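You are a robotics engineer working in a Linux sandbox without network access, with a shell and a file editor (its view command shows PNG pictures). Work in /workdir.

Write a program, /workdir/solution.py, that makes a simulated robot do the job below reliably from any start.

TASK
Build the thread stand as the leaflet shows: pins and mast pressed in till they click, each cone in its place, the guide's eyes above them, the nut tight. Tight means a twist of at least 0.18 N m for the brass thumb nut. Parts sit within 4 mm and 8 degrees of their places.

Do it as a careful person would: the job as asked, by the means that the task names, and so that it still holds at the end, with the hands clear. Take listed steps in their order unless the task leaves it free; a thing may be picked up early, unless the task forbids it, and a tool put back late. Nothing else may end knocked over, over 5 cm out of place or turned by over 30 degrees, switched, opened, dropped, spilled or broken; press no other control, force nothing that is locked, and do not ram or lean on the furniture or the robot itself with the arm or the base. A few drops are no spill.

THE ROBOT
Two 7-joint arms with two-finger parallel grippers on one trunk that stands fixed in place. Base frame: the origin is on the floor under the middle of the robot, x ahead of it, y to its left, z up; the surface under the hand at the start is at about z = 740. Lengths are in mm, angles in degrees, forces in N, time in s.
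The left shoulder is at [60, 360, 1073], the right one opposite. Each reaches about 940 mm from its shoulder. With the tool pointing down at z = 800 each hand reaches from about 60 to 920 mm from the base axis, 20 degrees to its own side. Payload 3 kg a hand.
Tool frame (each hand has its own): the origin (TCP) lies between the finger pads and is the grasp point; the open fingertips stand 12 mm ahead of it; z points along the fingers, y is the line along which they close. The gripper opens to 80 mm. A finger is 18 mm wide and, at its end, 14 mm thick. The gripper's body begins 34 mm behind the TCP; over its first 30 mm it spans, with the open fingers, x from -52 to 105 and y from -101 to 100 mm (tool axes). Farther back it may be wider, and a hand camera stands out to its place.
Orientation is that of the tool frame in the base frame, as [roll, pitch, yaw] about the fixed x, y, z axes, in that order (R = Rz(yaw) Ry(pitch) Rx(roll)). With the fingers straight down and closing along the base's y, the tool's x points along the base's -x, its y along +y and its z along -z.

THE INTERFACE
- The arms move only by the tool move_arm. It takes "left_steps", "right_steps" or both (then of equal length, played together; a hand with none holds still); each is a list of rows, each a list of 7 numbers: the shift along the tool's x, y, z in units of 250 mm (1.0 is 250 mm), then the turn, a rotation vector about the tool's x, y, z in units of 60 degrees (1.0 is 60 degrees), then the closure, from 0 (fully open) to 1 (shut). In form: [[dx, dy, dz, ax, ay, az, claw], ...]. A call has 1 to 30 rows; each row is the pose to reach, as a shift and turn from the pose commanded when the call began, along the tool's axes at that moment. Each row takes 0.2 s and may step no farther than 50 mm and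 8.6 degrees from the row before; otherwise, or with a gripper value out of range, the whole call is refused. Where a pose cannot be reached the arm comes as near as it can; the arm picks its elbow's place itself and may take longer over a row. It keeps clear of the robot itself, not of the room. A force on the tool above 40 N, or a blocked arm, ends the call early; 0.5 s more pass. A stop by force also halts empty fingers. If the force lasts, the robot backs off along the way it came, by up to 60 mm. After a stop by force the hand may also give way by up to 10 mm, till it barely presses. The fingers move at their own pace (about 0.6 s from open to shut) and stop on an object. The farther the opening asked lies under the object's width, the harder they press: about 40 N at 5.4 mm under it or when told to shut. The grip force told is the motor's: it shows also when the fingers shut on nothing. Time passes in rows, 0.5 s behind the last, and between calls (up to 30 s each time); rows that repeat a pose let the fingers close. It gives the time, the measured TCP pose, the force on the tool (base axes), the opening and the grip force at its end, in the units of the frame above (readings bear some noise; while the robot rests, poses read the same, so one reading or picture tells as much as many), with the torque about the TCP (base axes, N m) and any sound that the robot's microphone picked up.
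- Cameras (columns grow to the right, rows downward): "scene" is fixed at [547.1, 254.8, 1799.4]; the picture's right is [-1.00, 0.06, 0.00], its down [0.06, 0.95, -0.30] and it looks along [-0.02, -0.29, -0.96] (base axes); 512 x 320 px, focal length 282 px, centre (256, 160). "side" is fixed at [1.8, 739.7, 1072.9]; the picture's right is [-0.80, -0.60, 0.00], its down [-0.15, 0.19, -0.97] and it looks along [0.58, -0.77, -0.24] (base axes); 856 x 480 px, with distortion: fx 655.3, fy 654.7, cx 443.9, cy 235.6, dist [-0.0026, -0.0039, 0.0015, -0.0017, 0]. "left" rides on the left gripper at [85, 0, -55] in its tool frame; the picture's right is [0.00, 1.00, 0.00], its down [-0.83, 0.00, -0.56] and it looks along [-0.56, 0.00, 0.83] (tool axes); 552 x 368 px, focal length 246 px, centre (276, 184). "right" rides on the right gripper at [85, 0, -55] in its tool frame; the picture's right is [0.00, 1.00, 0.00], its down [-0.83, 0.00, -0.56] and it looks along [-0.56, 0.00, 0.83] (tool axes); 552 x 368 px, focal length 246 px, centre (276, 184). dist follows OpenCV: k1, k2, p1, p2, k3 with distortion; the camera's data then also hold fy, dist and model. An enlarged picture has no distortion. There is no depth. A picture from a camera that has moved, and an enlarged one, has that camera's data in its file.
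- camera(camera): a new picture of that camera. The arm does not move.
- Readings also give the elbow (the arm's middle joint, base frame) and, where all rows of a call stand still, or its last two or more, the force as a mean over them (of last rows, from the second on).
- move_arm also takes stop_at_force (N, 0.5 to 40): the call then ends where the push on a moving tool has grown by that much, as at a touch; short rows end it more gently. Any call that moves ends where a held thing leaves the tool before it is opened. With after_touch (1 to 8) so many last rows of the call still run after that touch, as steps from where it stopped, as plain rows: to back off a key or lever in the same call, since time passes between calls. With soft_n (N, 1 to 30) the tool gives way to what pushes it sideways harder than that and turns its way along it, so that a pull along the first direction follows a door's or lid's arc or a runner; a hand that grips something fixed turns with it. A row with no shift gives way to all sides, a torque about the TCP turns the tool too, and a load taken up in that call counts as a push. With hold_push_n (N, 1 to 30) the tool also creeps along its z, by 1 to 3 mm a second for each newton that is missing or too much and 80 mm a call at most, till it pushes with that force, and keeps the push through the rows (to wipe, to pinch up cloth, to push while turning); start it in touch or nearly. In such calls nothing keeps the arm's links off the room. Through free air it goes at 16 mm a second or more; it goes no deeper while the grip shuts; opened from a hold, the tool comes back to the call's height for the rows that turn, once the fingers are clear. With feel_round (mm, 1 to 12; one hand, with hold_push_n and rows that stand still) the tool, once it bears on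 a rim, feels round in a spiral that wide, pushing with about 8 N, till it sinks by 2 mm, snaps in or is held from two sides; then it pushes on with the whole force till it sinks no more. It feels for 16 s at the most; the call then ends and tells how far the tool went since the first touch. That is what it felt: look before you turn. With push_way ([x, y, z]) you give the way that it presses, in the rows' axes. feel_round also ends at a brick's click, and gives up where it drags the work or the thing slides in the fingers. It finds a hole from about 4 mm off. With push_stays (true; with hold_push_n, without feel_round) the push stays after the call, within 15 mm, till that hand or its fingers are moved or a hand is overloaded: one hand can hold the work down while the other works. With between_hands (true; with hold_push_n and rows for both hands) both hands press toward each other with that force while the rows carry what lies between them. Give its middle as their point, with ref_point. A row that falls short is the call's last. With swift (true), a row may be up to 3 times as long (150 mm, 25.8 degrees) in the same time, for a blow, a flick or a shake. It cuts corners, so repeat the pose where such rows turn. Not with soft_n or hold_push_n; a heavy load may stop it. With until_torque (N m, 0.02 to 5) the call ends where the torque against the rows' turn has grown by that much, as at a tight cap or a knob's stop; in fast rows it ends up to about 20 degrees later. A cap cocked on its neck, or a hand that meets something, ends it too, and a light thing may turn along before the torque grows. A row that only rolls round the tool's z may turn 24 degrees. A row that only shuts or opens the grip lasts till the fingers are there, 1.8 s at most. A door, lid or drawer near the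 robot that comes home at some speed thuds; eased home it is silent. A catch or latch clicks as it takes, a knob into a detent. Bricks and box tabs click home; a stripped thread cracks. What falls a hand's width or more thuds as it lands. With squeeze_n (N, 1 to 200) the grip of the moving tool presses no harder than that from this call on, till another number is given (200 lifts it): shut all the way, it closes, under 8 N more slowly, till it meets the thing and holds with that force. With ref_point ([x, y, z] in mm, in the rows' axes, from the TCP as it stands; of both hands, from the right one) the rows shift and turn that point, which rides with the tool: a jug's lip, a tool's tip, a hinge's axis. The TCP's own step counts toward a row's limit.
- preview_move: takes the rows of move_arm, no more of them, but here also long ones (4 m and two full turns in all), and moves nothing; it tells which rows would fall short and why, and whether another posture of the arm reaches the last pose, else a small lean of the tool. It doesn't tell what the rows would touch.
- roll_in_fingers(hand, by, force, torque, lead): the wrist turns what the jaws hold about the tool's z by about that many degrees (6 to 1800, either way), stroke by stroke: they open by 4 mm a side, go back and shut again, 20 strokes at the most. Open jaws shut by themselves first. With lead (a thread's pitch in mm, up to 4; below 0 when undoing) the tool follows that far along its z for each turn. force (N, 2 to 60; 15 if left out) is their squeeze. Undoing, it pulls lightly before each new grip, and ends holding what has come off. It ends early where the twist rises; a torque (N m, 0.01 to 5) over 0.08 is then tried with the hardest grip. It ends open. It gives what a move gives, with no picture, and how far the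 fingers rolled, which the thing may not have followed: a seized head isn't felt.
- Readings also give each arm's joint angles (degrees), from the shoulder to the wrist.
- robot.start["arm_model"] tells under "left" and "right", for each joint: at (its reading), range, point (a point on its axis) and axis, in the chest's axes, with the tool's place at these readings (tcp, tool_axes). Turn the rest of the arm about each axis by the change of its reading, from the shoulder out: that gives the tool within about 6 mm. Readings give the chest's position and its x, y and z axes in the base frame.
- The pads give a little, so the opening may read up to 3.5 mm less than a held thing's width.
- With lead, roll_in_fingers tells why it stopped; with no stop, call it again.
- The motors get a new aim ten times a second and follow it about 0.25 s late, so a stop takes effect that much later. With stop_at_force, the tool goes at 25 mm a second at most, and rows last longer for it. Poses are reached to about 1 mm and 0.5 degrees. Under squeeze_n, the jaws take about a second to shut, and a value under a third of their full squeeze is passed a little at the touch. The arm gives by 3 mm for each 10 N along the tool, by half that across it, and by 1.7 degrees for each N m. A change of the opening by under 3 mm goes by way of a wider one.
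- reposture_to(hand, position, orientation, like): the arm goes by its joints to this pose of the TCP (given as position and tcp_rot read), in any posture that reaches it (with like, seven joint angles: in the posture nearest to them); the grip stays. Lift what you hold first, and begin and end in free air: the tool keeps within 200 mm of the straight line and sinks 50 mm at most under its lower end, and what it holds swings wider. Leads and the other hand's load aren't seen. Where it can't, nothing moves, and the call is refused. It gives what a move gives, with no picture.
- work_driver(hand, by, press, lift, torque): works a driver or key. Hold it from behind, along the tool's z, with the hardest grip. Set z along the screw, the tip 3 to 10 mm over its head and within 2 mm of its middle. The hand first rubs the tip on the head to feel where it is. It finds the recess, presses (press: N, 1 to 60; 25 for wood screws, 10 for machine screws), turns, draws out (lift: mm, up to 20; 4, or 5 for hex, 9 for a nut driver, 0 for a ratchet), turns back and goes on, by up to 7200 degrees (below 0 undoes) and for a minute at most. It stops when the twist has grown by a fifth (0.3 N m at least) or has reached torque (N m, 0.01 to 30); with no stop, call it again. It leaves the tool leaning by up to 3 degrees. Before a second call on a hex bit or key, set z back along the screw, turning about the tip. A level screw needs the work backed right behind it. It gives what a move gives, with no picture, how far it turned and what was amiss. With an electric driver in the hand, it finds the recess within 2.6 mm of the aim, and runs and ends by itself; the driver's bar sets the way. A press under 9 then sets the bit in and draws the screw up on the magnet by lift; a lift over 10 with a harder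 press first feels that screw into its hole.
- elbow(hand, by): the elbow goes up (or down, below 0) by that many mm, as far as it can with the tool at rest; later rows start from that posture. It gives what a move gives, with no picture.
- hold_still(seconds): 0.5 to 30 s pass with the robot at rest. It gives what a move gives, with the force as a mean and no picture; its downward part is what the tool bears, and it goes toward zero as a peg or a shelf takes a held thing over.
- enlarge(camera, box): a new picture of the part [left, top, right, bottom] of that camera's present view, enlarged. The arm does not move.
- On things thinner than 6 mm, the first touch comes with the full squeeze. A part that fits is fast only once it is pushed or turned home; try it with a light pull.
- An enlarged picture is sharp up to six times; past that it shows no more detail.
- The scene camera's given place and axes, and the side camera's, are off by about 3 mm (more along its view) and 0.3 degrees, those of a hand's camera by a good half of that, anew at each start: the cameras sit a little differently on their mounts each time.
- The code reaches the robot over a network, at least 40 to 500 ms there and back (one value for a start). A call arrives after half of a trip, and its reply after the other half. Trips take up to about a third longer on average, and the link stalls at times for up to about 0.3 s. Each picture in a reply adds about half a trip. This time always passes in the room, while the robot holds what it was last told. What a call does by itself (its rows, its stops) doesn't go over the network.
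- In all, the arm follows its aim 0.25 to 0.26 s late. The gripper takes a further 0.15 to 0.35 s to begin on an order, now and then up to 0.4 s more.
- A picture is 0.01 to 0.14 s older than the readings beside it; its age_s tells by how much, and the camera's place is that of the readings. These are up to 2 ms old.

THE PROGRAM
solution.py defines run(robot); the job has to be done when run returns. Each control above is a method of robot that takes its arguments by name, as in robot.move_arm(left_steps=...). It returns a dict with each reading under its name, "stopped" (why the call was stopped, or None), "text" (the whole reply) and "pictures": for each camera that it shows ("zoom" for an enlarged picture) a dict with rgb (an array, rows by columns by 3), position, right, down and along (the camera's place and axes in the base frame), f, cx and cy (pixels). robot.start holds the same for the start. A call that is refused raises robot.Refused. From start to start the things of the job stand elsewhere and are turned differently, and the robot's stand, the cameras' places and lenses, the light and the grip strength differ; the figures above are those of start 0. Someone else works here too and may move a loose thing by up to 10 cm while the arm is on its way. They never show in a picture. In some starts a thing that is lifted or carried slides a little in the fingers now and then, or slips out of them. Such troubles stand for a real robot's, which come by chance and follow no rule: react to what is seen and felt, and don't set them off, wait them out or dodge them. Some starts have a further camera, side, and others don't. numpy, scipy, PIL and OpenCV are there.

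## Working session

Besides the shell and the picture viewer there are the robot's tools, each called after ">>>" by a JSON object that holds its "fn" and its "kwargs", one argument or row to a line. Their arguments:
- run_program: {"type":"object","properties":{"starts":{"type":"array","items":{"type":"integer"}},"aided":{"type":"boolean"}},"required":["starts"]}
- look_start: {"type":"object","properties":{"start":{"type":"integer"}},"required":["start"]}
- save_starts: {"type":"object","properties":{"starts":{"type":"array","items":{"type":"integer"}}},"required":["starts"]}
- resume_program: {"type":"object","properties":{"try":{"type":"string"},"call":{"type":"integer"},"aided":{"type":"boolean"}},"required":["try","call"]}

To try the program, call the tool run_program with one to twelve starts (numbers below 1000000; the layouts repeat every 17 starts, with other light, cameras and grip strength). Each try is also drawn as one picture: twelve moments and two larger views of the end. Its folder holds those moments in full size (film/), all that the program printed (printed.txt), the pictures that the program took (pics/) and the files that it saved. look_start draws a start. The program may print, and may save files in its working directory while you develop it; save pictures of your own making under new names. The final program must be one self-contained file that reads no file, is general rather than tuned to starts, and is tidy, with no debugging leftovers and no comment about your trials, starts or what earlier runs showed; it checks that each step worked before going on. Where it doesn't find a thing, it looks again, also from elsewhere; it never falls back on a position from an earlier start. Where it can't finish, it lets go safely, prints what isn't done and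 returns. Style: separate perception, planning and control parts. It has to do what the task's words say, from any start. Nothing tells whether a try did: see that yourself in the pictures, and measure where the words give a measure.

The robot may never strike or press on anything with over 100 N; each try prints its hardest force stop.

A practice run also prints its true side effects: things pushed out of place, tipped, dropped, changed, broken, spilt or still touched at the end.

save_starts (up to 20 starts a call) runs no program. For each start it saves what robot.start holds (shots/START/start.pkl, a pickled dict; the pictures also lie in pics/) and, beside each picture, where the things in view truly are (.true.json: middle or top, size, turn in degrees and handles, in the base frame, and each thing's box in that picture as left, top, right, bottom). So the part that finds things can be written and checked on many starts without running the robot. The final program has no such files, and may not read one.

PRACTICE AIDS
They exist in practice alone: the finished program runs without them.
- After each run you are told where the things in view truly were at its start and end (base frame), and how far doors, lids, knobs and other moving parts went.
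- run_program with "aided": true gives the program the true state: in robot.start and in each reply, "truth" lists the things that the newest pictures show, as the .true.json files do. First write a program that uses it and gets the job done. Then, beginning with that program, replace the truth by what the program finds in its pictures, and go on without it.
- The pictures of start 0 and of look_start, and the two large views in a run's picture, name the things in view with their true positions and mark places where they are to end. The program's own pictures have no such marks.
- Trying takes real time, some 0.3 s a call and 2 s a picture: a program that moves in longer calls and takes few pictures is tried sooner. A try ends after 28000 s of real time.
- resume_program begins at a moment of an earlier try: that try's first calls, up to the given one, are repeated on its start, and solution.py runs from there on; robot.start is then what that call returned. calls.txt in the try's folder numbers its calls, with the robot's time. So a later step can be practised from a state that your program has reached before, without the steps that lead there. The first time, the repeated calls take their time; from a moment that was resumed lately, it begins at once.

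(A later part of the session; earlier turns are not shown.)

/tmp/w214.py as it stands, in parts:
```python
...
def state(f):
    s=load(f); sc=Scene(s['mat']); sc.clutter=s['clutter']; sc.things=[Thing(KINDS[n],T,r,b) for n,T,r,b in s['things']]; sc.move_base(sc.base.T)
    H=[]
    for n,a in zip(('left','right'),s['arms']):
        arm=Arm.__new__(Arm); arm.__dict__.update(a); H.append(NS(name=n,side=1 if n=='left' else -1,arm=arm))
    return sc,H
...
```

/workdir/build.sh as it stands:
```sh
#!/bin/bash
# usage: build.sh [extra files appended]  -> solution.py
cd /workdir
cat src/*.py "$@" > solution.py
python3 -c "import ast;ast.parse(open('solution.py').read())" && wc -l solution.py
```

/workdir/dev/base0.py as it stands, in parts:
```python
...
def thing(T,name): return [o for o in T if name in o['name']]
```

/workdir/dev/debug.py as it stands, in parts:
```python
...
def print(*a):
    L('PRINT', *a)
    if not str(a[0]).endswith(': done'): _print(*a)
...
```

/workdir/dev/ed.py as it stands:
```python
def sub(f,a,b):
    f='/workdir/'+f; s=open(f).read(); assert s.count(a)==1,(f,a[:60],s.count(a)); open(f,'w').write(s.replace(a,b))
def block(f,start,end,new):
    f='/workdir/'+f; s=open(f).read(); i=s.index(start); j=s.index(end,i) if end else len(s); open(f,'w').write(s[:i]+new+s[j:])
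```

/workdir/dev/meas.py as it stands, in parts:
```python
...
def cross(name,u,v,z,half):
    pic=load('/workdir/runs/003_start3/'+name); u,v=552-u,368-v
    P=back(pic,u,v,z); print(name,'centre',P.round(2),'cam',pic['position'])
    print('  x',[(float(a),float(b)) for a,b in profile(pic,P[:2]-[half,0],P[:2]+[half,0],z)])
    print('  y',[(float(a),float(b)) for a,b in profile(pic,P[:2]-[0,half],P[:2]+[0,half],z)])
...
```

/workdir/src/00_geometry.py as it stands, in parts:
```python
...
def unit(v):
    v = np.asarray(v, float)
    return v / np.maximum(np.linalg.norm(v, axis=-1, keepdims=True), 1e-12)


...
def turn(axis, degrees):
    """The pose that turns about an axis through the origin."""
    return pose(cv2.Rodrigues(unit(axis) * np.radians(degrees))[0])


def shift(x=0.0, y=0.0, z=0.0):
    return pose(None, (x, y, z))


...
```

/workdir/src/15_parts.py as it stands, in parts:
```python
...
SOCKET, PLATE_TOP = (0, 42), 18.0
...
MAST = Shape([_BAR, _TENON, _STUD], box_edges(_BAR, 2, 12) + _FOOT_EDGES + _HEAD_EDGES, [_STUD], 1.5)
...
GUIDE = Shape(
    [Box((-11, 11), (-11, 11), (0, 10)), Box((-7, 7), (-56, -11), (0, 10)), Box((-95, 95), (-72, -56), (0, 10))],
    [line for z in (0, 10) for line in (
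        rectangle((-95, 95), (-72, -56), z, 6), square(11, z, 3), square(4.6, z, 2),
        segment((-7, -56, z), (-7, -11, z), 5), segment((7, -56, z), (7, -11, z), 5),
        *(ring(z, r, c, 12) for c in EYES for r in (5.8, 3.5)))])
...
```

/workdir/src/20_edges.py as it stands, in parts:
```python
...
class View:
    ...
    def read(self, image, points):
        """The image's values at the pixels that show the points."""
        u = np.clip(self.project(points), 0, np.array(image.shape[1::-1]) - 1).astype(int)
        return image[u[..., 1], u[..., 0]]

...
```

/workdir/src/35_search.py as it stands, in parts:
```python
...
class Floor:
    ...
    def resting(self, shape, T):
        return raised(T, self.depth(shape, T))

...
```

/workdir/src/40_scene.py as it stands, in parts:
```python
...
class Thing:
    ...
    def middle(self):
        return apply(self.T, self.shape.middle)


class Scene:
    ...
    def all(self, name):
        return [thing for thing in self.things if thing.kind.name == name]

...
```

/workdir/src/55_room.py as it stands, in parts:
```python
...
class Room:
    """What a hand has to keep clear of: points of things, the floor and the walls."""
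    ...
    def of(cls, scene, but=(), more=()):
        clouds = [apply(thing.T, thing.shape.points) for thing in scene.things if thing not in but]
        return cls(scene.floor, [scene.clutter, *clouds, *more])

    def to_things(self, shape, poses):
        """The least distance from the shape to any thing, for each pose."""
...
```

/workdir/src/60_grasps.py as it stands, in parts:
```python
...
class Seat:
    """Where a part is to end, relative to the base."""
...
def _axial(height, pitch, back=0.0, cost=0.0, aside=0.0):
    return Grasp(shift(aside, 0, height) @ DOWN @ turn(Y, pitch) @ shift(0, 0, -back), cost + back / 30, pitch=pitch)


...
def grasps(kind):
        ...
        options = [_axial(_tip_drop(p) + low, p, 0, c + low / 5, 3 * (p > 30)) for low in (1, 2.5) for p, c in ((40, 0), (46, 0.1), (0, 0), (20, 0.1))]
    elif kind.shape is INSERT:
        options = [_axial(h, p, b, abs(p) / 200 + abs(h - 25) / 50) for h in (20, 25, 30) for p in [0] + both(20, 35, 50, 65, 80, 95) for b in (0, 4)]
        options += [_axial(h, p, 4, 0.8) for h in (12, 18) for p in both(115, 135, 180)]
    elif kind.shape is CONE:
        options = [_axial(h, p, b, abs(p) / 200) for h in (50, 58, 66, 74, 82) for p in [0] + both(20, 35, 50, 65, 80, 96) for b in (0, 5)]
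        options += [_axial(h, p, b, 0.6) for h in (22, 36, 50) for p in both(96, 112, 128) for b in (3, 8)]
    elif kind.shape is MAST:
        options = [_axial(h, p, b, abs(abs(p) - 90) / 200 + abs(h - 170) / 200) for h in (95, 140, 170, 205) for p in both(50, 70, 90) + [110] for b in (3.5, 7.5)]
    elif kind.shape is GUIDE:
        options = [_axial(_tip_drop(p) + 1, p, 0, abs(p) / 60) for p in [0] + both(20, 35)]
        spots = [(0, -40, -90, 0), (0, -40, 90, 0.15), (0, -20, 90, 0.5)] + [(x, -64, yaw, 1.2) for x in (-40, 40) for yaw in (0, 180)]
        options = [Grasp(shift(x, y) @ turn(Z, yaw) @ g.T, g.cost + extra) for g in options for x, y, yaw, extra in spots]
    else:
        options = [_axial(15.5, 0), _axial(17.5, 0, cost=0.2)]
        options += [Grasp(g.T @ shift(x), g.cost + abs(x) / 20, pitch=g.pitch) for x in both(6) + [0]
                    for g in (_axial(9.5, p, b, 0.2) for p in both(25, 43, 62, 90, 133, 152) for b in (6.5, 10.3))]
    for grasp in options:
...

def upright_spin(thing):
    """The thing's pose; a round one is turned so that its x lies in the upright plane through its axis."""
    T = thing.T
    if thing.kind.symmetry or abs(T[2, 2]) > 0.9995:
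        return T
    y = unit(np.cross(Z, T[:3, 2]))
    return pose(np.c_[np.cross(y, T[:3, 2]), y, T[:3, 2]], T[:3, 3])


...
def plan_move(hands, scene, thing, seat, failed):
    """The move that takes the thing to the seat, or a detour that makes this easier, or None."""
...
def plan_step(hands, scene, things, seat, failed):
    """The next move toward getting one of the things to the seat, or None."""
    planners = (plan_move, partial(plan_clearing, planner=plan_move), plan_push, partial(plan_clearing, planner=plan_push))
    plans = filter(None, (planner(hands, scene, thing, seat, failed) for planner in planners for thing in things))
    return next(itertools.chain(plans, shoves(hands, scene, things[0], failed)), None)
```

```bash
cd /workdir && cat src/35_search.py; grep -a -E "PLAN|FOUND|PRINT|STOCK|EXAM" runs/039_start210/log.txt | cut -c1-150 | tail -32
```

```text
# ======================================================================================
# Perception: the search for a part anywhere on the table
# ======================================================================================

SURE, LIKELY = 0.45, 0.3        # ratings of a fit


class Floor:
    """The table's top, with the mat and the base's plate on it: layers with a pose, half sizes, a corner radius and a top."""

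    def __init__(self, mat):
        self.mat = mat
        self.layers = [(inverse(mat), MAT_SIZE / 2, 3.0, mat[2, 3])]

    def set_plate(self, base):
        self.layers[1:] = [(inverse(base), np.array([125, 62.5]), 14.0, base[2, 3] + PLATE_TOP)]

    def height(self, points, margin=0.0):
        height = np.full(np.shape(points)[:-1], TABLE_HEIGHT)
        for back, half, corner, top in self.layers:
            x, y = (np.maximum(np.abs(points @ back[k, :3] + back[k, 3]) - half[k] - margin + corner, 0) for k in (0, 1))
            height[x * x + y * y < corner ** 2] = top
        return height

    def depth(self, shape, T):
        """How deep the shape lies in the floor; below 0 if it hangs over it."""
        points = apply(T, shape.points)
        return (self.height(points, -2.5) - points[:, 2]).max()

    def resting(self, shape, T):
        return raised(T, self.depth(shape, T))

    def places(self, step, near=None, radius=0.0):
        """Points all over the floor, or round a place."""
        grid = apply(self.mat, np.stack(np.meshgrid(np.arange(-240, 400, step), np.arange(-620, 620, step), 0), -1).reshape(-1, 3))
        if near is not None:
            grid = grid[np.linalg.norm(grid[:, :2] - near[:2], axis=1) < radius]
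        grid[:, 2] = self.height(grid)
        return grid


def attitudes(kind, tilt):
    """The ways in which a part may lie at that tilt, as poses with its lowest point at 0 and its core above the origin."""
    period = 360 if tilt % 180 else kind.symmetry
    lever = kind.shape.radius * (1 if kind.symmetry else np.sin(np.radians(tilt)))
    count = max(1, int(period * max(lever, 15) / (400 * kind.grain)))
    rolls = range(0, 360, 45) if tilt and kind.symmetry == 360 else [0]
    poses = [turn(Z, yaw) @ turn(Y, tilt) @ turn(Z, roll) for yaw in np.arange(count) * period / count for roll in rolls]
    return [shift(*-apply(T, kind.shape.core[0])[:2], -apply(T, kind.shape.points)[:, 2].min()) @ T for T in poses]


def is_upright_pin(kind, T):
    """An upright pin mirrors the floor, so that its matt tip shows best."""
    return kind.shape is PIN and T[2, 2] > 0.9


def tinted_points(kind, T):
    """Points of the part that show its colour."""
    return apply(T, PIN_TIP if is_upright_pin(kind, T) else kind.shape.core)


def tint_share(kind, T, places, views):
    """For the part at T shifted to each place, the share of it that has its colour in the pictures."""
    hits, counts = np.zeros((2, len(places)))
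    for view in views:
        rows, columns, inside = view.pixels(places, tinted_points(kind, T))
        hits += (view.tints[kind.tint][rows, columns] & inside).sum(1)
        counts += inside.sum(1)
    return hits / (counts + 3)


def edge_share(shape, grain, T, places, views):
    """For the shape at T shifted to each of these close places, the share of its edges that lie near edges of the pictures."""
    middle, shares = places.mean(0), [np.zeros(len(places))] * 2
    for view in views:
        if not view.frames(middle + apply(T, shape.core), -50).any():
            continue
        points, ways = shape.edges(apply(inverse(T), view.eye - middle))
        every = max(1, len(points) // 60)
        points, ways = apply(T, points[::every]), ways[::every] @ T[:3, :3].T
        along = view.project(middle + points + 0.1 * ways) - view.project(middle + points)
        layers = np.round(np.arctan2(along[:, 1], along[:, 0]) * 8 / np.pi).astype(int) % 8
        rows, columns, inside = view.pixels(places, points)
        shares.append((view.nearness(grain)[rows, columns, layers] * inside).sum(1) / np.maximum(inside.sum(1), 0.7 * len(points) + 1))
    return np.sort(shares, 0)[-2:].T @ [0.35, 0.65]


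def guesses(kind, tilt, places, views, count):
    """The poses, far enough apart, at which the part at that tilt fits the pictures best."""
    poses, found = attitudes(kind, tilt), []
    places = places[_promising(kind, tinted_points(kind, poses[0])[:1], places, views)]
    for T in poses:
        tinted = places[tint_share(kind, T, places, views) > 0.5]
        tiles = np.floor(tinted[:, :2] / (100 * kind.grain)) @ [1, 1000]
        for tile in np.unique(tiles):
            some = tinted[tiles == tile]
            shares = edge_share(kind.shape, kind.grain, T, some, views)
            if kind.shape is PIN:
                shares -= np.max([edge_share(past, kind.grain, T, some, views) for past in PAST_PIN[tilt == 0:]], 0)
            found += [(shares[i], shift(*some[i]) @ T) for i in np.argsort(-shares)[:12]]
    chosen = []
    for _, T in sorted(found, key=lambda f: -f[0])[:1500]:
        if len(chosen) < count and not any(alike(kind, T, other) for other in chosen):
            chosen.append(T)
    return chosen


def _promising(kind, core, places, views):
    """Whether the part's colour, and edges close by, show at each place in most pictures."""
    votes = np.zeros(len(places))
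    for view in views:
        rows, columns, inside = view.pixels(places, core)
        size = int(2 * min(kind.shape.radius, 60)) | 1
        busy = cv2.blur(view.nearness(1).max(-1), (size, size)) > 25
        tinted = cv2.dilate(view.tints[kind.tint].astype(np.uint8), np.ones((11, 11))) > 0
        votes += (inside * np.where((busy & tinted)[rows, columns], 1.0, -0.9))[:, 0]
    return votes > 0


def alike(kind, A, B):
    axis = 0 if kind.symmetry == 360 else 2
    return (norm(apply(A, kind.shape.middle) - apply(B, kind.shape.middle)) < 10 * kind.grain
            and angle_between(A[:3, axis], B[:3, axis]) < 1500 * kind.grain / (kind.shape.radius + 25))


def rating(kind, fit, views):
    """How sure it is that the pictures show the part at the fit's pose, from 0 to 1."""
    core = apply(fit.T, kind.shape.core)
    tints = np.concatenate([v.has(kind.tint, core)[v.shows(core)] for v in views])
    tinted = kind.shiny or min(1.0, tints.sum() / (0.7 * len(tints) + 1))
    score = fit.score
    if is_upright_pin(kind, fit.T):
        score = max(score, (score + edge_score(PIN_HEAD, fit.T, views)[0]) / 2)
    return score * tinted * min(1.0, 0.6 + 0.3 * fit.seen * len(views))


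def best_fit(kind, poses, views, reach, belief):
    """The best of the fits that begin at these poses."""
    fits = [fit_edges(kind.shape, T, views, reach, belief) for T in poses]
    for fit in fits:
        fit.rating = rating(kind, fit, views)
    return max(fits, key=lambda fit: fit.rating)


def end_for_end(shape, T):
    return T @ shift(0, 0, 2 * shape.middle[2]) @ turn(Y, 180)


def pin_ends(T, views):
    """A lying pin's pose, slid and turned end for end as its ends show, and how plainly they do, from 0 to 1.

    Along its axis the look changes at the foot, where the matt tip begins, and at the tip.
    """
    zs, changes, counts = np.arange(-30, 131), np.zeros(155), np.zeros(155)
    for view in views:
        strip = apply(T, zs[:, None] * Z)[:, None] + np.linspace(-3, 3, 7)[:, None] * unit(np.cross(T[:3, 2], T[:3, 3] - view.eye))
        tones, shown = ndimage.uniform_filter1d(sample(view.tone, view.project(strip)), 3, axis=0), view.shows(strip).all(1)
        changes += (shown[6:] & shown[:-6]) * np.linalg.norm(tones[6:] - tones[:-6], axis=(1, 2))
        counts += shown[6:] & shown[:-6]
    options = []
    for A, way in ((T, 1), (end_for_end(PIN, T), -1)):
        steps = (changes / np.maximum(counts, 1))[::way]
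        for slide in range(-15, 16):
            foot, neck, tip = steps[27 + slide + np.array([0, 92, 100])]
            shaft = np.median(steps[37 + slide:110 + slide])
            options.append((foot + neck + tip, A @ shift(0, 0, slide), min(foot, max(neck, tip)) / (shaft + 0.5)))
    _, T, plainness = max(options, key=lambda option: option[0])
    return T, float(np.clip((plainness - 1) / 1.5, 0, 1))


def with_ends(kind, fit, views):
    """The fit, with the ends of a lying pin or mast in their places; they count little among its edges."""
    lying = fit.T[2, 2] < 0.9
    if lying and kind.shape is PIN:
        fit.T, plainness = pin_ends(fit.T, views)
        fit.rating = (fit.rating + 0.1) * (0.45 + 0.55 * plainness)
    elif lying and kind.shape is MAST and fit.rating > LIKELY:
        fits = [best_fit(kind, [T @ shift(0, 0, along) for along in range(-32, 33, 8)], views, 5, prior([5, 5, 0.5], [0.3, 0.3, 2]))
                for T in (fit.T, end_for_end(MAST, fit.T))]
        return max(fits, key=lambda fit: fit.rating + edge_score(MAST_HEAD, fit.T, views)[0])
    return fit


def refined(kind, T, floor, views, level, reach):
    """The fit that begins at T, of a part that is level or of one that may lean in any way."""
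    if level:
        return with_ends(kind, best_fit(kind, [T], views, reach, prior([reach, reach, 0.3], [0.2, 0.2, 8])), views)
    fit = best_fit(kind, [T], views, reach, prior(reach, 10))
    if floor.depth(kind.shape, fit.T) > -5:
        fit = best_fit(kind, [floor.resting(kind.shape, fit.T)], views, 3, prior([5, 5, 1], 8))
    fit = with_ends(kind, fit, views)
    fit.rating -= 0.03
    return fit


def search(kind, tilt, floor, places, views, count):
    """Fits of the part, at about that tilt, to the places that look most like it."""
    fits = []
    for T in guesses(kind, tilt, places, views, count):
        showing = [v for v in views if v.shows(apply(T, kind.shape.core), -10).any()]
        if showing:
            fits.append(refined(kind, T, floor, showing, kind.is_level(T), 5 * kind.grain))
            fits[-1].rating -= 0.05 * (tilt in kind.falls)
    return fits


def find_leaflet(floor, views):
    """The pose behind the mat at which the leaflet's print suits the pictures best, or None."""
    places = floor.places(5.0)
    places = places[places[:, 0] > floor.mat[0, 3] + MAT_SIZE[0] / 2 + 5]
    views = [v for v in views if v.shows(places).any()]
    inks = [1 - np.clip(grey / np.percentile(grey, 85), 0, 1) for grey in (cv2.GaussianBlur(v.rgb.mean(-1), (0, 0), 2.5) for v in views)]

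    def darkness(points):
        shown = [v.pixels(places, points) for v in views]
        counts = sum(inside for _, _, inside in shown)
        means = sum(ink[rows, columns] * inside for ink, (rows, columns, inside) in zip(inks, shown)) / np.maximum(counts, 1)
        return means.sum(1) / np.maximum((counts > 0).sum(1), 0.8 * len(points))

    turns = [turn(Z, yaw - 90) for yaw in range(-30, 31, 2)]
    contrasts = np.array([darkness(apply(T, LEAFLET_INK)) - darkness(apply(T, LEAFLET_PAPER)) for T in turns])
    yaw, place = np.unravel_index(contrasts.argmax(), contrasts.shape)
    if contrasts.max() < 0.4:
        return None
    return fit_edges(LEAFLET, shift(*places[place]) @ turns[yaw], views, 4, prior([4, 4, 0.2], [0.1, 0.1, 1])).T
f124 EXAM mast False 2 r 0.35->0.35 [769.  74. 760.] -> [769.2  74.2 759.9] tilt 90 ERR [ 274.2 -126.8  730.9] tilt 101
f125 EXAM mast False 2 r 0.33->0.33 [697. 155. 760.] -> [697.1 154.8 760.1] tilt 90 ERR [202.1 -46.2 731.1] tilt 101
f126 EXAM mast False 2 r 0.31->0.31 [770.  90. 803.] -> [770.5  89.8 802.6] tilt 67 ERR [ 275.5 -111.2  773.6] tilt 101
f127 EXAM mast False 2 r 0.30->0.30 [761.  67. 774.] -> [760.8  66.8 773.6] tilt 99 ERR [ 265.8 -134.2  744.6] tilt 101
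f128 EXAM mast False 2 r 0.31->0.31 [777. 170. 797.] -> [776.9 170.3 797.1] tilt 114 ERR [281.9 -30.7 768.1] tilt 101
f129 EXAM mast False 2 r 0.30->0.30 [776. 173. 804.] -> [776.3 172.7 803.6] tilt 66 ERR [281.3 -28.3 774.6] tilt 101
f130 EXAM mast False 2 r 0.30->0.30 [760.  -1. 847.] -> [760.1  -1.  846.6] tilt 135 ERR [ 265.1 -202.   817.6] tilt 101
STOCK 15 () ['mast']
f132 EXAM mast True 2 r 0.34->0.40 [765.  48. 759.] -> [766.3  75.4 758.9] tilt 90 ERR [ 271.3 -125.6  729.9] tilt 101
FOUND mast 0.40 [766.29  75.39 758.88] tilt 90 head -101.4 ERR [ 271.3 -125.6  729.9] tilt 101 63s
PRINT there is no way to take the mast; trying again
PLAN None  154s
STOCK 3 (array([766.29266703,  75.38576976, 749.00256474]),) ['mast']
f134 EXAM mast False 2 r 0.37->0.37 [769.  45. 760.] -> [768.6  45.  759.9] tilt 90 ERR [ 273.6 -156.   730.9] tilt 101
f135 EXAM mast True 2 r 0.36->0.37 [784. 216. 760.] -> [787.2 220.7 760.1] tilt 90 ERR [292.2  19.7 731.1] tilt 101
FOUND mast 0.37 [787.18 220.72 760.13] tilt 90 head 163.6 ERR [292.2  19.7 731.1] tilt 101 23s
PRINT there is no way to take the mast; trying again
PLAN mast [787. 221. 760.] push left cost 0.00 pitch 0.0 h -11 op 0 slide 0.0 out [-11. -29.   0.] pick y 69  226s
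PRINT SKIPPING: the mast is not where it was
PLAN mast [787. 221. 760.] push left cost 0.00 pitch 0.0 h -11 op 0 slide 0.0 out [-11. -29.   0.] pick y 69  224s
PRINT the mast is not where it was; trying again
STOCK 3 (array([787.1823858 , 220.71579583, 749.00256474]),) ['mast']
f139 EXAM mast False 2 r 0.38->0.38 [775.  99. 760.] -> [774.5  98.9 759.8] tilt 90 ERR [ 279.5 -102.1  730.8] tilt 101
f140 EXAM mast False 2 r 0.34->0.34 [767.  99. 779.] -> [767.4  98.7 778.8] tilt 102 ERR [ 272.4 -102.3  749.8] tilt 101
f141 EXAM mast False 2 r 0.33->0.33 [776. 133. 802.] -> [775.5 132.6 801.9] tilt 64 ERR [280.5 -68.4 772.9] tilt 101
f142 EXAM mast False 2 r 0.36->0.36 [756.  34. 804.] -> [755.9  34.1 804.1] tilt 67 ERR [ 260.9 -166.9  775.1] tilt 101
f143 EXAM mast False 2 r 0.33->0.33 [762.  54. 792.] -> [761.7  54.3 791.8] tilt 71 ERR [ 266.7 -146.7  762.8] tilt 101
f144 EXAM mast False 2 r 0.31->0.31 [777. 124. 773.] -> [776.7 124.  772.5] tilt 102 ERR [281.7 -77.  743.5] tilt 101
STOCK 15 () ['mast']
f146 EXAM mast False 2 r 0.33->0.33 [775. 156. 760.] -> [775.  156.4 759.7] tilt 90 ERR [280.  -44.6 730.7] tilt 101
PRINT Giving up: AttributeError("'NoneType' object has no attribute 'kind'")
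PRINT Not done: mast, guide, nut.
```

```bash
cd /workdir && export OMP_NUM_THREADS=1 OPENBLAS_NUM_THREADS=1 && python3 - <<'EOF'
exec(open('dev/ed.py').read())
sub('src/60_grasps.py','''    """The thing's pose; a round one is turned so that its x lies in the upright plane through its axis."""
    T = thing.T
    if thing.kind.symmetry or abs(T[2, 2]) > 0.9995:
''','''    """The thing's pose; a round one, or the mast, is turned so that its x lies in the upright plane through its axis."""
    T = thing.T
    if thing.kind.symmetry > 90 or abs(T[2, 2]) > (0.9 if thing.kind.symmetry else 0.9995):
''')
sub('src/60_grasps.py','''        options = [_axial(h, p, b, abs(abs(p) - 90) / 200 + abs(h - 170) / 200) for h in (95, 140, 170, 205) for p in both(50, 70, 90) + [110] for b in (3.5, 7.5)]
''','''        options = [_axial(h, p, b, abs(abs(p) - 90) / 200 + abs(h - 170) / 200 + extra) for h in (95, 140, 170, 205)
                   for p in both(50, 70, 90) + [110] for b, extra in ((3.5, 0), (7.5, 0), (10.5, 0.8))]
''')
EOF
cat > /tmp/m214.py <<'EOF'
sys_argv=__import__('sys').argv[:]; __import__('sys').argv=['x']
exec(open('/tmp/w214.py').read())
def brief(p): return None if p is None else f"{p.thing.kind.name} {'seat' if p.seat else 'push' if p.goal is None else 'detour'} {p.hand.name} cost {p.cost:.2f} pitch {p.grasp.pitch} h {p.grasp.T[2,3]:.0f} x {p.grasp.T[0,3]:.1f} op {p.opening:.0f} out {p.way_out.round()}"
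for f in sys_argv[1:]:
    sc,H=state(f'/workdir/runs/039_start214/state{f}.pkl'); t=sc.all('mast')[0]
    seat=Seat(shift(*SOCKET,18),26,0,sc.base,False); t0=time.process_time()
    print(f,t.middle,brief(plan_step(H,sc,[t],seat,[])),f'{time.process_time()-t0:.0f}s')
EOF
python3 /tmp/m214.py 0529 0554 0573 0616 0718; python3 /tmp/w214.py 0554 | cut -c1-160 | awk '!/ r h/' | head -50
```

```text
0529 [478.34 294.88 768.84] mast seat left cost 0.98 pitch -70 h 171 x -3.3 op 26 out [0. 0. 0.] 1s
0554 [750.7  184.53 755.52] mast push left cost 0.00 pitch 0.0 h -20 x -7.5 op 0 out [ 13. -55.   0.] 2s
0573 [755.37 160.57 757.57] mast push left cost 0.00 pitch 0.0 h 9 x -10.6 op 0 out [ 14. -27.   0.] 5s
0616 [762.2  161.42 754.62] mast push left cost 0.00 pitch 0.0 h 48 x -5.9 op 0 out [ -3. -31.   0.] 23s
0718 [781.69 157.23 754.51] mast seat left cost 3.86 pitch -90 h 170 x -10.5 op 26 out [0. 0. 0.] 1s
leaflet [959. 113. 875.]; base [674. 100. 770.]; block [748. 370. 764.]; yellow cone [651. 100. 837.]; guide [515.  45. 754.]; disc [652. 180. 782.]; disc [652.
== [750.7  184.53 755.52] axis [ 0.22 -0.97 -0.  ] x [ 0.07  0.02 -1.  ]
```

```bash
cd /workdir && export OMP_NUM_THREADS=1 OPENBLAS_NUM_THREADS=1 && python3 - <<'EOF'
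exec(open('dev/ed.py').read())
sub('src/60_grasps.py','''        options = [_axial(h, p, b, abs(abs(p) - 90) / 200 + abs(h - 170) / 200 + extra) for h in (95, 140, 170, 205)
''','''        options = [_axial(h, p, b, abs(abs(p) - 90) / 200 + abs(h - 170) / 200 + (abs(h - 150) > 60) + extra) for h in (55, 95, 140, 170, 205, 235)
''')
EOF
cat > /tmp/r214.py <<'EOF'
sys_argv=__import__('sys').argv[:]; __import__('sys').argv=['x']
exec(open('/tmp/w214.py').read())
def brief(p): return None if p is None else f"{p.thing.kind.name} {'seat' if p.seat else 'push' if p.goal is None else 'detour'} {p.hand.name} cost {p.cost:.2f} pitch {p.grasp.pitch} h {p.grasp.T[2,3]:.0f} x {p.grasp.T[0,3]:.1f} op {p.opening:.0f} out {p.way_out.round()}"
sc,H=state(f'/workdir/runs/039_start214/state0529.pkl'); t=sc.all('mast')[0]; rng=np.random.default_rng(int(sys_argv[1])); n=0
seat=Seat(shift(*SOCKET,18),26,0,sc.base,False)
while n<12:
    p=np.r_[rng.uniform(450,800),rng.uniform(-150,420),760]
    T=sc.floor.resting(MAST,shift(*p)@turn(Z,rng.uniform(0,360))@turn(Y,90)@turn(Z,rng.normal()*4)@shift(*-MAST.middle))
    if T[2,3]>760 or Room.of(sc,but=[t]).to_things(MAST,[T])[0]<1: continue
    t.T=T; n+=1; t0=time.process_time()
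    print(t.middle.round(),T[:2,2].round(2),brief(plan_move(H,sc,t,seat,[])),f'{time.process_time()-t0:.0f}s')
EOF
(python3 /tmp/m214.py 0529 0554 0573 0616 0718 &  python3 /tmp/r214.py 1 > /tmp/r1.txt; wait); cat /tmp/r1.txt
```

```text
0529 [478.34 294.88 768.84] mast seat left cost 0.98 pitch -70 h 171 x -3.3 op 26 out [0. 0. 0.] 2s
0554 [750.7  184.53 755.52] mast detour left cost 2.61 pitch -90 h 55 x -7.5 op 26 out [0. 0. 0.] 1s
0573 [755.37 160.57 757.57] mast seat left cost 4.25 pitch -90 h 235 x -7.5 op 26 out [0. 0. 0.] 0s
0616 [762.2  161.42 754.62] mast seat left cost 4.38 pitch -90 h 235 x -7.5 op 26 out [0. 0. 0.] 0s
0718 [781.69 157.23 754.51] mast seat left cost 3.86 pitch -90 h 170 x -10.5 op 26 out [0. 0. 0.] 1s
[629. 392. 755.] [0.62 0.79] mast seat left cost 1.05 pitch 90 h 170 x 7.5 op 26 out [0. 0. 0.] 1s
[506. 403. 756.] [-0.99 -0.1 ] mast seat left cost 1.27 pitch 90 h 170 x 7.5 op 26 out [0. 0. 0.] 1s
[502. 317. 755.] [-0.41 -0.91] mast seat left cost 1.26 pitch 90 h 170 x 7.5 op 26 out [0. 0. 0.] 1s
[517. 307. 755.] [0.36 0.93] mast seat left cost 1.17 pitch 90 h 170 x 7.5 op 26 out [0. 0. 0.] 1s
[ 546. -146.  755.] [-0.61 -0.79] mast seat right cost 0.84 pitch 90 h 170 x 7.5 op 26 out [0. 0. 0.] 1s
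[686. 374. 755.] [ 0.46 -0.89] mast detour left cost 1.06 pitch -90 h 95 x -7.5 op 26 out [0. 0. 0.] 2s
[ 589. -147.  755.] [-0.08  1.  ] mast seat right cost 1.03 pitch -90 h 170 x -7.5 op 26 out [0. 0. 0.] 1s
[799. -11. 755.] [-0.04  1.  ] mast seat left cost 3.78 pitch 70 h 174 x 9.9 op 26 out [0. 0. 0.] 1s
[540. 285. 755.] [-0.32 -0.95] mast seat left cost 1.31 pitch 90 h 170 x 7.5 op 26 out [0. 0. 0.] 1s
[659. 373. 755.] [-0.37 -0.93] mast seat left cost 0.95 pitch 90 h 170 x 7.5 op 26 out [0. 0. 0.] 1s
[477. 128. 755.] [0.23 0.97] mast seat right cost 1.07 pitch -90 h 170 x -7.5 op 26 out [0. 0. 0.] 1s
[553. 333. 756.] [0.71 0.7 ] mast seat left cost 0.94 pitch 90 h 170 x 7.5 op 26 out [0. 0. 0.] 1s
```

```bash
cd /workdir && export OMP_NUM_THREADS=1 OPENBLAS_NUM_THREADS=1 && python3 - <<'EOF'
exec(open('dev/ed.py').read())
block('src/60_grasps.py','def upright_spin(thing):','    y = unit(np.cross(Z, T[:3, 2]))','''def upright_spin(thing):
    """The thing's pose; a round one, or a lying mast, is turned so that its x lies in the upright plane through its axis."""
    T = thing.T
    if thing.shape is GUIDE or abs(T[2, 2]) > (0.9 if thing.shape is MAST else 0.9995):
        return T
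''')
sub('src/60_grasps.py','''        options = [_axial(h, p, b, abs(abs(p) - 90) / 200 + abs(h - 170) / 200 + (abs(h - 150) > 60) + extra) for h in (55, 95, 140, 170, 205, 235)
                   for p in both(50, 70, 90) + [110] for b, extra in ((3.5, 0), (7.5, 0), (10.5, 0.8))]
''','''        heights = ((170, 0), (140, 0.15), (205, 0.175), (95, 0.375), (235, 1.3), (55, 1.6))
        options = [_axial(h, p, b, abs(abs(p) - 90) / 200 + off_middle + shallow) for h, off_middle in heights
                   for p in both(50, 70, 90) + [110] for b, shallow in ((3.5, 0), (7.5, 0), (10.5, 0.8))]
''')
EOF
grep -n "settled\|upright_spin" src/*.py | cut -c1-140; (python3 dev/dry.py -q 7 > /tmp/d7.txt 2>&1 & python3 dev/dry.py -q 10 > /tmp/d10.txt 2>&1; wait); tail -n 8 /tmp/d7.txt /tmp/d10.txt | cut -c1-200; python3 /tmp/m214.py 0529 0554 0616
```

```text
src/60_grasps.py:91:def upright_spin(thing):
src/60_grasps.py:100:def settled(thing, floor):
src/60_grasps.py:102:    T = upright_spin(thing)
src/60_grasps.py:164:    parts = np.array([raised(upright_spin(thing), sunk) @ spin for spin in spins(thing.kind)])
src/85_handling.py:82:        self.thing.T = settled(self.thing, self.scene.floor)
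==> /tmp/d7.txt <==
== layout 7
  PRINT The thread stand is built.
   t 751 calls 411 pics 123 repostures 4 stray 6.2 wall 123

==> /tmp/d10.txt <==
== layout 10
  PRINT The thread stand is built.
   t 855 calls 468 pics 129 repostures 15 stray 9.0 wall 51
0529 [478.34 294.88 768.84] mast seat left cost 0.98 pitch -70 h 171 x -3.3 op 26 out [0. 0. 0.] 2s
0554 [750.7  184.53 755.52] mast detour left cost 2.63 pitch -90 h 55 x -7.5 op 26 out [0. 0. 0.] 1s
0616 [762.2  161.42 754.62] mast seat left cost 4.36 pitch -90 h 235 x -7.5 op 26 out [0. 0. 0.] 0s
```

```bash
cd /workdir && ./build.sh && cp -r src backup/src_040 && grep -n -E "open\(|pickle|import " solution.py
```

```text
2771 solution.py
6:import contextlib
7:import copy
8:import itertools
9:from dataclasses import dataclass, field
10:from functools import cache, cached_property, partial
12:import cv2
13:import numpy as np
14:from scipy import ndimage
15:from scipy.spatial import cKDTree
16:from scipy.spatial.transform import Rotation
```

>>> {"fn": "run_program", "kwargs": {
  "starts": [211,212,213,215]
}}

```text
start 211: the program ran to its end; ended at 1171 s after 488 calls; force stops 0; side effects: none; picture: runs/040_start211/film.png
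truly, at the start (base frame, mm): thread stand base middle [573.0, -50.0, 771.0], turned -90.0 degrees; grey cone disc middle [527.0, 251.0, 753.0], turned 150.0 degrees; white cone insert middle [679.0, -347.0, 768.0], turned -44.0 degrees; red thread cone middle [508.0, -310.0, 800.0], turned 64.0 degrees; grey cone disc middle [556.0, 130.0, 753.0], turned -69.0 degrees; white cone insert middle [549.0, -489.0, 759.0], turned -43.0 degrees; yellow thread cone middle [616.0, -267.0, 800.0], turned 75.0 degrees; grey cone disc middle [445.0, 104.0, 753.0], turned -158.0 degrees; white cone insert middle [681.0, -155.0, 768.0], turned -13.0 degrees; blue thread cone middle [682.0, -44.0, 800.0], turned -95.0 degrees; thread guide middle [393.0, -171.0, 754.0], turned 95.0 degrees; steel spool pin middle [648.0, 260.0, 804.0], turned -90.0 degrees; steel spool pin middle [648.0, 220.0, 804.0], turned -90.0 degrees; steel spool pin middle [648.0, 180.0, 804.0], turned -90.0 degrees; square mast middle [378.0, 144.0, 769.0], turned 121.0 degrees; brass thumb nut middle [426.0, -35.0, 756.0], turned -3.0 degrees
truly, at the end (base frame, mm): thread stand base middle [573.0, -50.0, 771.0], turned -90.0 degrees; grey cone disc middle [551.0, -50.0, 783.0], turned -136.0 degrees; red thread cone middle [551.0, 30.0, 838.0], turned 109.0 degrees; grey cone disc middle [552.0, 30.0, 783.0], turned -85.0 degrees; white cone insert middle [551.0, -51.0, 806.0], turned -73.0 degrees; yellow thread cone middle [552.0, -50.0, 838.0], turned 118.0 degrees; grey cone disc middle [552.0, -130.0, 783.0], turned 37.0 degrees; white cone insert middle [552.0, 31.0, 806.0], turned 92.0 degrees; blue thread cone middle [551.0, -130.0, 838.0], turned -81.0 degrees; thread guide middle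 [585.0, -50.0, 1032.0], turned -90.0 degrees; steel spool pin middle [551.0, -130.0, 817.0], turned -135.0 degrees; steel spool pin middle [551.0, -50.0, 817.0], turned 164.0 degrees; steel spool pin middle [552.0, 30.0, 817.0], turned -30.0 degrees; square mast middle [615.0, -50.0, 908.0], turned 90.0 degrees; brass thumb nut middle [615.0, -50.0, 1044.0], turned -8.0 degrees
left pin: done
middle pin: done
right pin: done
left disc: done
the fingers met something at the disc; trying again
right disc: done
middle disc: done
left insert: done
the fingers met something at the insert; trying again
right insert: done
middle insert: done
red cone: done
yellow cone: done
blue cone: done
mast: done
guide: done
nut: done
The thread stand is built.

start 212: the program ran to its end; ended at 1337 s after 580 calls; force stops 0; side effects: none; picture: runs/040_start212/film.png
truly, at the start (base frame, mm): thread stand base middle [577.0, 98.0, 771.0], turned -76.0 degrees; grey cone disc middle [489.0, 459.0, 744.0], turned -112.0 degrees; white cone insert middle [676.0, -115.0, 759.0], turned 92.0 degrees; red thread cone middle [706.0, -288.0, 791.0], turned -74.0 degrees; grey cone disc middle [732.0, 323.0, 744.0], turned 163.0 degrees; white cone insert middle [425.0, -265.0, 768.0], turned 105.0 degrees; yellow thread cone middle [355.0, -176.0, 800.0], turned 44.0 degrees; grey cone disc middle [373.0, 409.0, 753.0], turned 81.0 degrees; white cone insert middle [445.0, -372.0, 759.0], turned 9.0 degrees; blue thread cone middle [536.0, -366.0, 791.0], turned 42.0 degrees; thread guide middle [346.0, 55.0, 754.0], turned 38.0 degrees; steel spool pin middle [608.0, 365.0, 804.0], turned -92.0 degrees; steel spool pin middle [607.0, 325.0, 804.0],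 turned -92.0 degrees; steel spool pin middle [605.0, 285.0, 804.0], turned -92.0 degrees; square mast middle [334.0, 258.0, 769.0], turned 131.0 degrees; brass thumb nut middle [273.0, -205.0, 756.0], turned -62.0 degrees
truly, at the end (base frame, mm): thread stand base middle [577.0, 98.0, 771.0], turned -76.0 degrees; grey cone disc middle [576.0, 15.0, 783.0], turned 7.0 degrees; white cone insert middle [536.0, 170.0, 806.0], turned 128.0 degrees; red thread cone middle [537.0, 171.0, 838.0], turned -15.0 degrees; grey cone disc middle [537.0, 170.0, 783.0], turned 116.0 degrees; white cone insert middle [556.0, 92.0, 806.0], turned 59.0 degrees; yellow thread cone middle [555.0, 92.0, 838.0], turned -32.0 degrees; grey cone disc middle [556.0, 92.0, 783.0], turned 62.0 degrees; white cone insert middle [575.0, 16.0, 806.0], turned 99.0 degrees; blue thread cone middle [575.0, 15.0, 838.0], turned 101.0 degrees; thread guide middle [588.0, 101.0, 1032.0], turned -77.0 degrees; steel spool pin middle [575.0, 15.0, 817.0], turned -155.0 degrees; steel spool pin middle [556.0, 92.0, 817.0], turned 164.0 degrees; steel spool pin middle [536.0, 170.0, 817.0], turned -166.0 degrees; square mast middle [618.0, 108.0, 908.0], turned 104.0 degrees; brass thumb nut middle [618.0, 108.0, 1044.0], turned -121.0 degrees
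left pin: done
middle pin: done
right pin: done
left disc: done
middle disc: done
right disc: done
left insert: done
middle insert: done
right insert: done
red cone: done
yellow cone: done
blue cone: done
mast: done
the guide slipped out of the fingers; trying again
the guide slipped out of the fingers; trying again
guide: done
the right hand finds no free way; trying again
the right hand finds no free way; trying again
the nut slipped out of the fingers; trying again
nut: done
The thread stand is built.

start 213: the program ran to its end; ended at 1306 s after 517 calls; force stops 0; side effects: none; picture: runs/040_start213/film.png
truly, at the start (base frame, mm): thread stand base middle [623.0, 0.0, 771.0], turned -90.0 degrees; grey cone disc middle [503.0, 200.0, 753.0], turned 162.0 degrees; white cone insert middle [644.0, -406.0, 759.0], turned 117.0 degrees; red thread cone middle [818.0, -170.0, 785.0], turned 73.0 degrees; grey cone disc middle [758.0, 36.0, 751.0], turned 129.0 degrees; white cone insert middle [517.0, -13.0, 768.0], turned 94.0 degrees; yellow thread cone middle [642.0, -218.0, 800.0], turned -16.0 degrees; grey cone disc middle [693.0, 400.0, 744.0], turned -51.0 degrees; white cone insert middle [361.0, -277.0, 763.0], turned 146.0 degrees; blue thread cone middle [435.0, -248.0, 800.0], turned -170.0 degrees; thread guide middle [434.0, -33.0, 754.0], turned 98.0 degrees; steel spool pin middle [698.0, 310.0, 804.0], turned -90.0 degrees; steel spool pin middle [698.0, 270.0, 804.0], turned -90.0 degrees; steel spool pin middle [698.0, 230.0, 804.0], turned -90.0 degrees; square mast middle [428.0, 194.0, 769.0], turned 116.0 degrees; brass thumb nut middle [467.0, -416.0, 747.0], turned 161.0 degrees
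truly, at the end (base frame, mm): thread stand base middle [623.0, 0.0, 771.0], turned -90.0 degrees; grey cone disc middle [602.0, 80.0, 783.0], turned -152.0 degrees; white cone insert middle [602.0, -81.0, 806.0], turned 42.0 degrees; red thread cone middle [602.0, 82.0, 838.0], turned 42.0 degrees; grey cone disc middle [601.0, -80.0, 783.0], turned 173.0 degrees; white cone insert middle [602.0, 1.0, 806.0], turned 62.0 degrees; yellow thread cone middle [602.0, 2.0, 838.0], turned 14.0 degrees; grey cone disc middle [601.0, 0.0, 783.0], turned -5.0 degrees; white cone insert middle [602.0, 81.0, 806.0], turned 33.0 degrees; blue thread cone middle [602.0, -80.0, 838.0], turned 100.0 degrees; thread guide middle [635.0, 0.0, 1032.0], turned -90.0 degrees; steel spool pin middle [602.0, -80.0, 817.0], turned -149.0 degrees; steel spool pin middle [602.0, 0.0, 817.0], turned 150.0 degrees; steel spool pin middle [602.0, 80.0, 817.0], turned -166.0 degrees; square mast middle [665.0, 0.0, 908.0], turned 90.0 degrees; brass thumb nut middle [665.0, 0.0, 1044.0], turned 93.0 degrees
left pin: done
middle pin: done
right pin: done
left disc: done
middle disc: done
right disc: done
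the right hand did not get through (reposture_to was refused: it found no way there; nothing moved); trying again
middle insert: done
right insert: done
left insert: done
red cone: done
yellow cone: done
blue cone: done
mast: done
guide: done
nut: done
The thread stand is built.

start 215: the program ran to its end; ended at 2427 s after 1097 calls; force stops 1, the hardest at 43 N; side effects: none; picture: runs/040_start215/film.png
truly, at the start (base frame, mm): thread stand base middle [504.0, 66.0, 771.0], turned -83.0 degrees; grey cone disc middle [594.0, 523.0, 744.0], turned -22.0 degrees; white cone insert middle [693.0, -200.0, 759.0], turned -30.0 degrees; red thread cone middle [493.0, -300.0, 791.0], turned 167.0 degrees; grey cone disc middle [740.0, 390.0, 744.0], turned 123.0 degrees; white cone insert middle [627.0, 25.0, 768.0], turned -25.0 degrees; yellow thread cone middle [521.0, -121.0, 800.0], turned -11.0 degrees; grey cone disc middle [493.0, 418.0, 753.0], turned -147.0 degrees; white cone insert middle [303.0, -207.0, 768.0], turned 142.0 degrees; blue thread cone middle [592.0, -258.0, 800.0], turned -73.0 degrees; thread guide middle [362.0, 35.0, 754.0], turned -90.0 degrees; steel spool pin middle [598.0, 410.0, 804.0], turned -90.0 degrees; steel spool pin middle [598.0, 370.0, 804.0], turned -90.0 degrees; steel spool pin middle [598.0, 330.0, 804.0], turned -90.0 degrees; square mast middle [328.0, 294.0, 769.0], turned 112.0 degrees; brass thumb nut middle [398.0, -267.0, 752.0], turned 111.0 degrees
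truly, at the end (base frame, mm): thread stand base middle [509.0, 70.0, 771.0], turned -80.0 degrees; grey cone disc middle [500.0, -13.0, 783.0], turned 24.0 degrees; white cone insert middle [488.0, 67.0, 806.0], turned 24.0 degrees; red thread cone middle [474.0, 144.0, 838.0], turned 161.0 degrees; grey cone disc middle [487.0, 67.0, 783.0], turned 55.0 degrees; white cone insert middle [473.0, 144.0, 806.0], turned -2.0 degrees; yellow thread cone middle [488.0, 68.0, 838.0], turned -17.0 degrees; grey cone disc middle [473.0, 144.0, 783.0], turned 159.0 degrees; white cone insert middle [499.0, -13.0, 806.0], turned 135.0 degrees; blue thread cone middle [500.0, -11.0, 838.0], turned -19.0 degrees; thread guide middle [520.0, 72.0, 1032.0], turned -81.0 degrees; steel spool pin middle [499.0, -13.0, 817.0], turned 53.0 degrees; steel spool pin middle [488.0, 67.0, 817.0], turned -134.0 degrees; steel spool pin middle [473.0, 145.0, 818.0], turned -170.0 degrees; square mast middle [550.0, 77.0, 908.0], turned 99.0 degrees; brass thumb nut middle [550.0, 77.0, 1044.0], turned 126.0 degrees
left pin: done
the pin slipped out of the fingers over its seat
the pin is not where it was; trying again
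the pin slipped out of the fingers; trying again
middle pin: done
the pin slipped out of the fingers; trying again
right pin: done
left disc: done
middle disc: done
right disc: done
left insert: done
middle insert: done
the insert slipped out of the fingers; trying again
the insert slipped out of the fingers; trying again
right insert: done
red cone: done
yellow cone: done
blue cone: done
mast: done
guide: done
the nut is not where it was; trying again
looking for the nut
looking for the nut
looking for the nut
looking for the nut
looking for the nut
Giving up: Lost('the nut is nowhere to be found')
Not done: nut.
```

```bash
cd /workdir; ls runs/040_start215 | head; ls runs/040_start215/pics | wc -l; head -c 1500 runs/040_start215/calls.txt; echo; grep -n -a "roll_in" runs/040_start215/calls.txt | cut -c1-400
```

```text
calls.txt
film
film.png
pics
printed.txt
solution.py
730
1 0.9 s move_arm
2 1.9 s move_arm
3 3.3 s move_arm
4 4.4 s reposture_to
5 5.5 s move_arm
6 7.5 s move_arm
7 7.6 s enlarge
8 9.6 s move_arm
9 9.7 s enlarge
10 11.8 s move_arm
11 11.9 s enlarge
12 14.0 s move_arm
13 14.1 s enlarge
14 16.0 s move_arm
15 16.1 s enlarge
16 18.4 s move_arm
17 18.5 s enlarge
18 22.9 s move_arm
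19 23.0 s enlarge
20 29.1 s move_arm
21 29.2 s enlarge
22 33.2 s move_arm
23 33.3 s enlarge
24 37.0 s move_arm
25 38.2 s reposture_to
26 41.4 s move_arm
27 44.8 s move_arm
28 44.9 s enlarge
29 47.0 s move_arm
30 47.1 s enlarge
31 49.2 s move_arm
32 49.3 s enlarge
33 51.5 s move_arm
34 51.5 s enlarge
35 53.7 s move_arm
36 53.8 s enlarge
37 56.0 s move_arm
38 56.1 s enlarge
39 60.1 s move_arm
40 60.1 s enlarge
41 65.7 s move_arm
42 65.8 s enlarge
43 69.7 s move_arm
44 69.8 s enlarge
45 103.9 s move_arm
46 104.0 s enlarge
47 105.3 s move_arm
48 106.3 s move_arm
49 108.6 s move_arm
50 109.6 s move_arm
51 110.8 s move_arm
52 112.0 s move_arm
53 113.2 s move_arm
54 119.6 s move_arm
55 122.4 s move_arm
56 124.0 s reposture_to
57 125.6 s move_arm
58 125.7 s enlarge
59 130.6 s move_arm
60 131.8 s reposture_to
61 131.9 s enlarge
62 133.8 s move_arm
63 135.0 s move_arm
64 135.1 s enlarge
65 135.7 s enlarge
66 138.1 s move_arm
67 139.1 s move_arm
68 141.1 s move_arm
69 142.4 s move_arm
70 143.6 s move_arm
71 145.7 s move_arm
72 148.6 s move_arm
73 148.8 s enlarge
74 148.9 s enlarge
75 153.8 s move_arm
76 153.9 s enlarge
77 155.2 s move_arm
78 157.4 s move_arm
79 158.5 s m
679:679 1393.5 s roll_in_fingers
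680:680 1458.1 s roll_in_fingers
681:681 1515.8 s roll_in_fingers
682:682 1517.8 s roll_in_fingers
```

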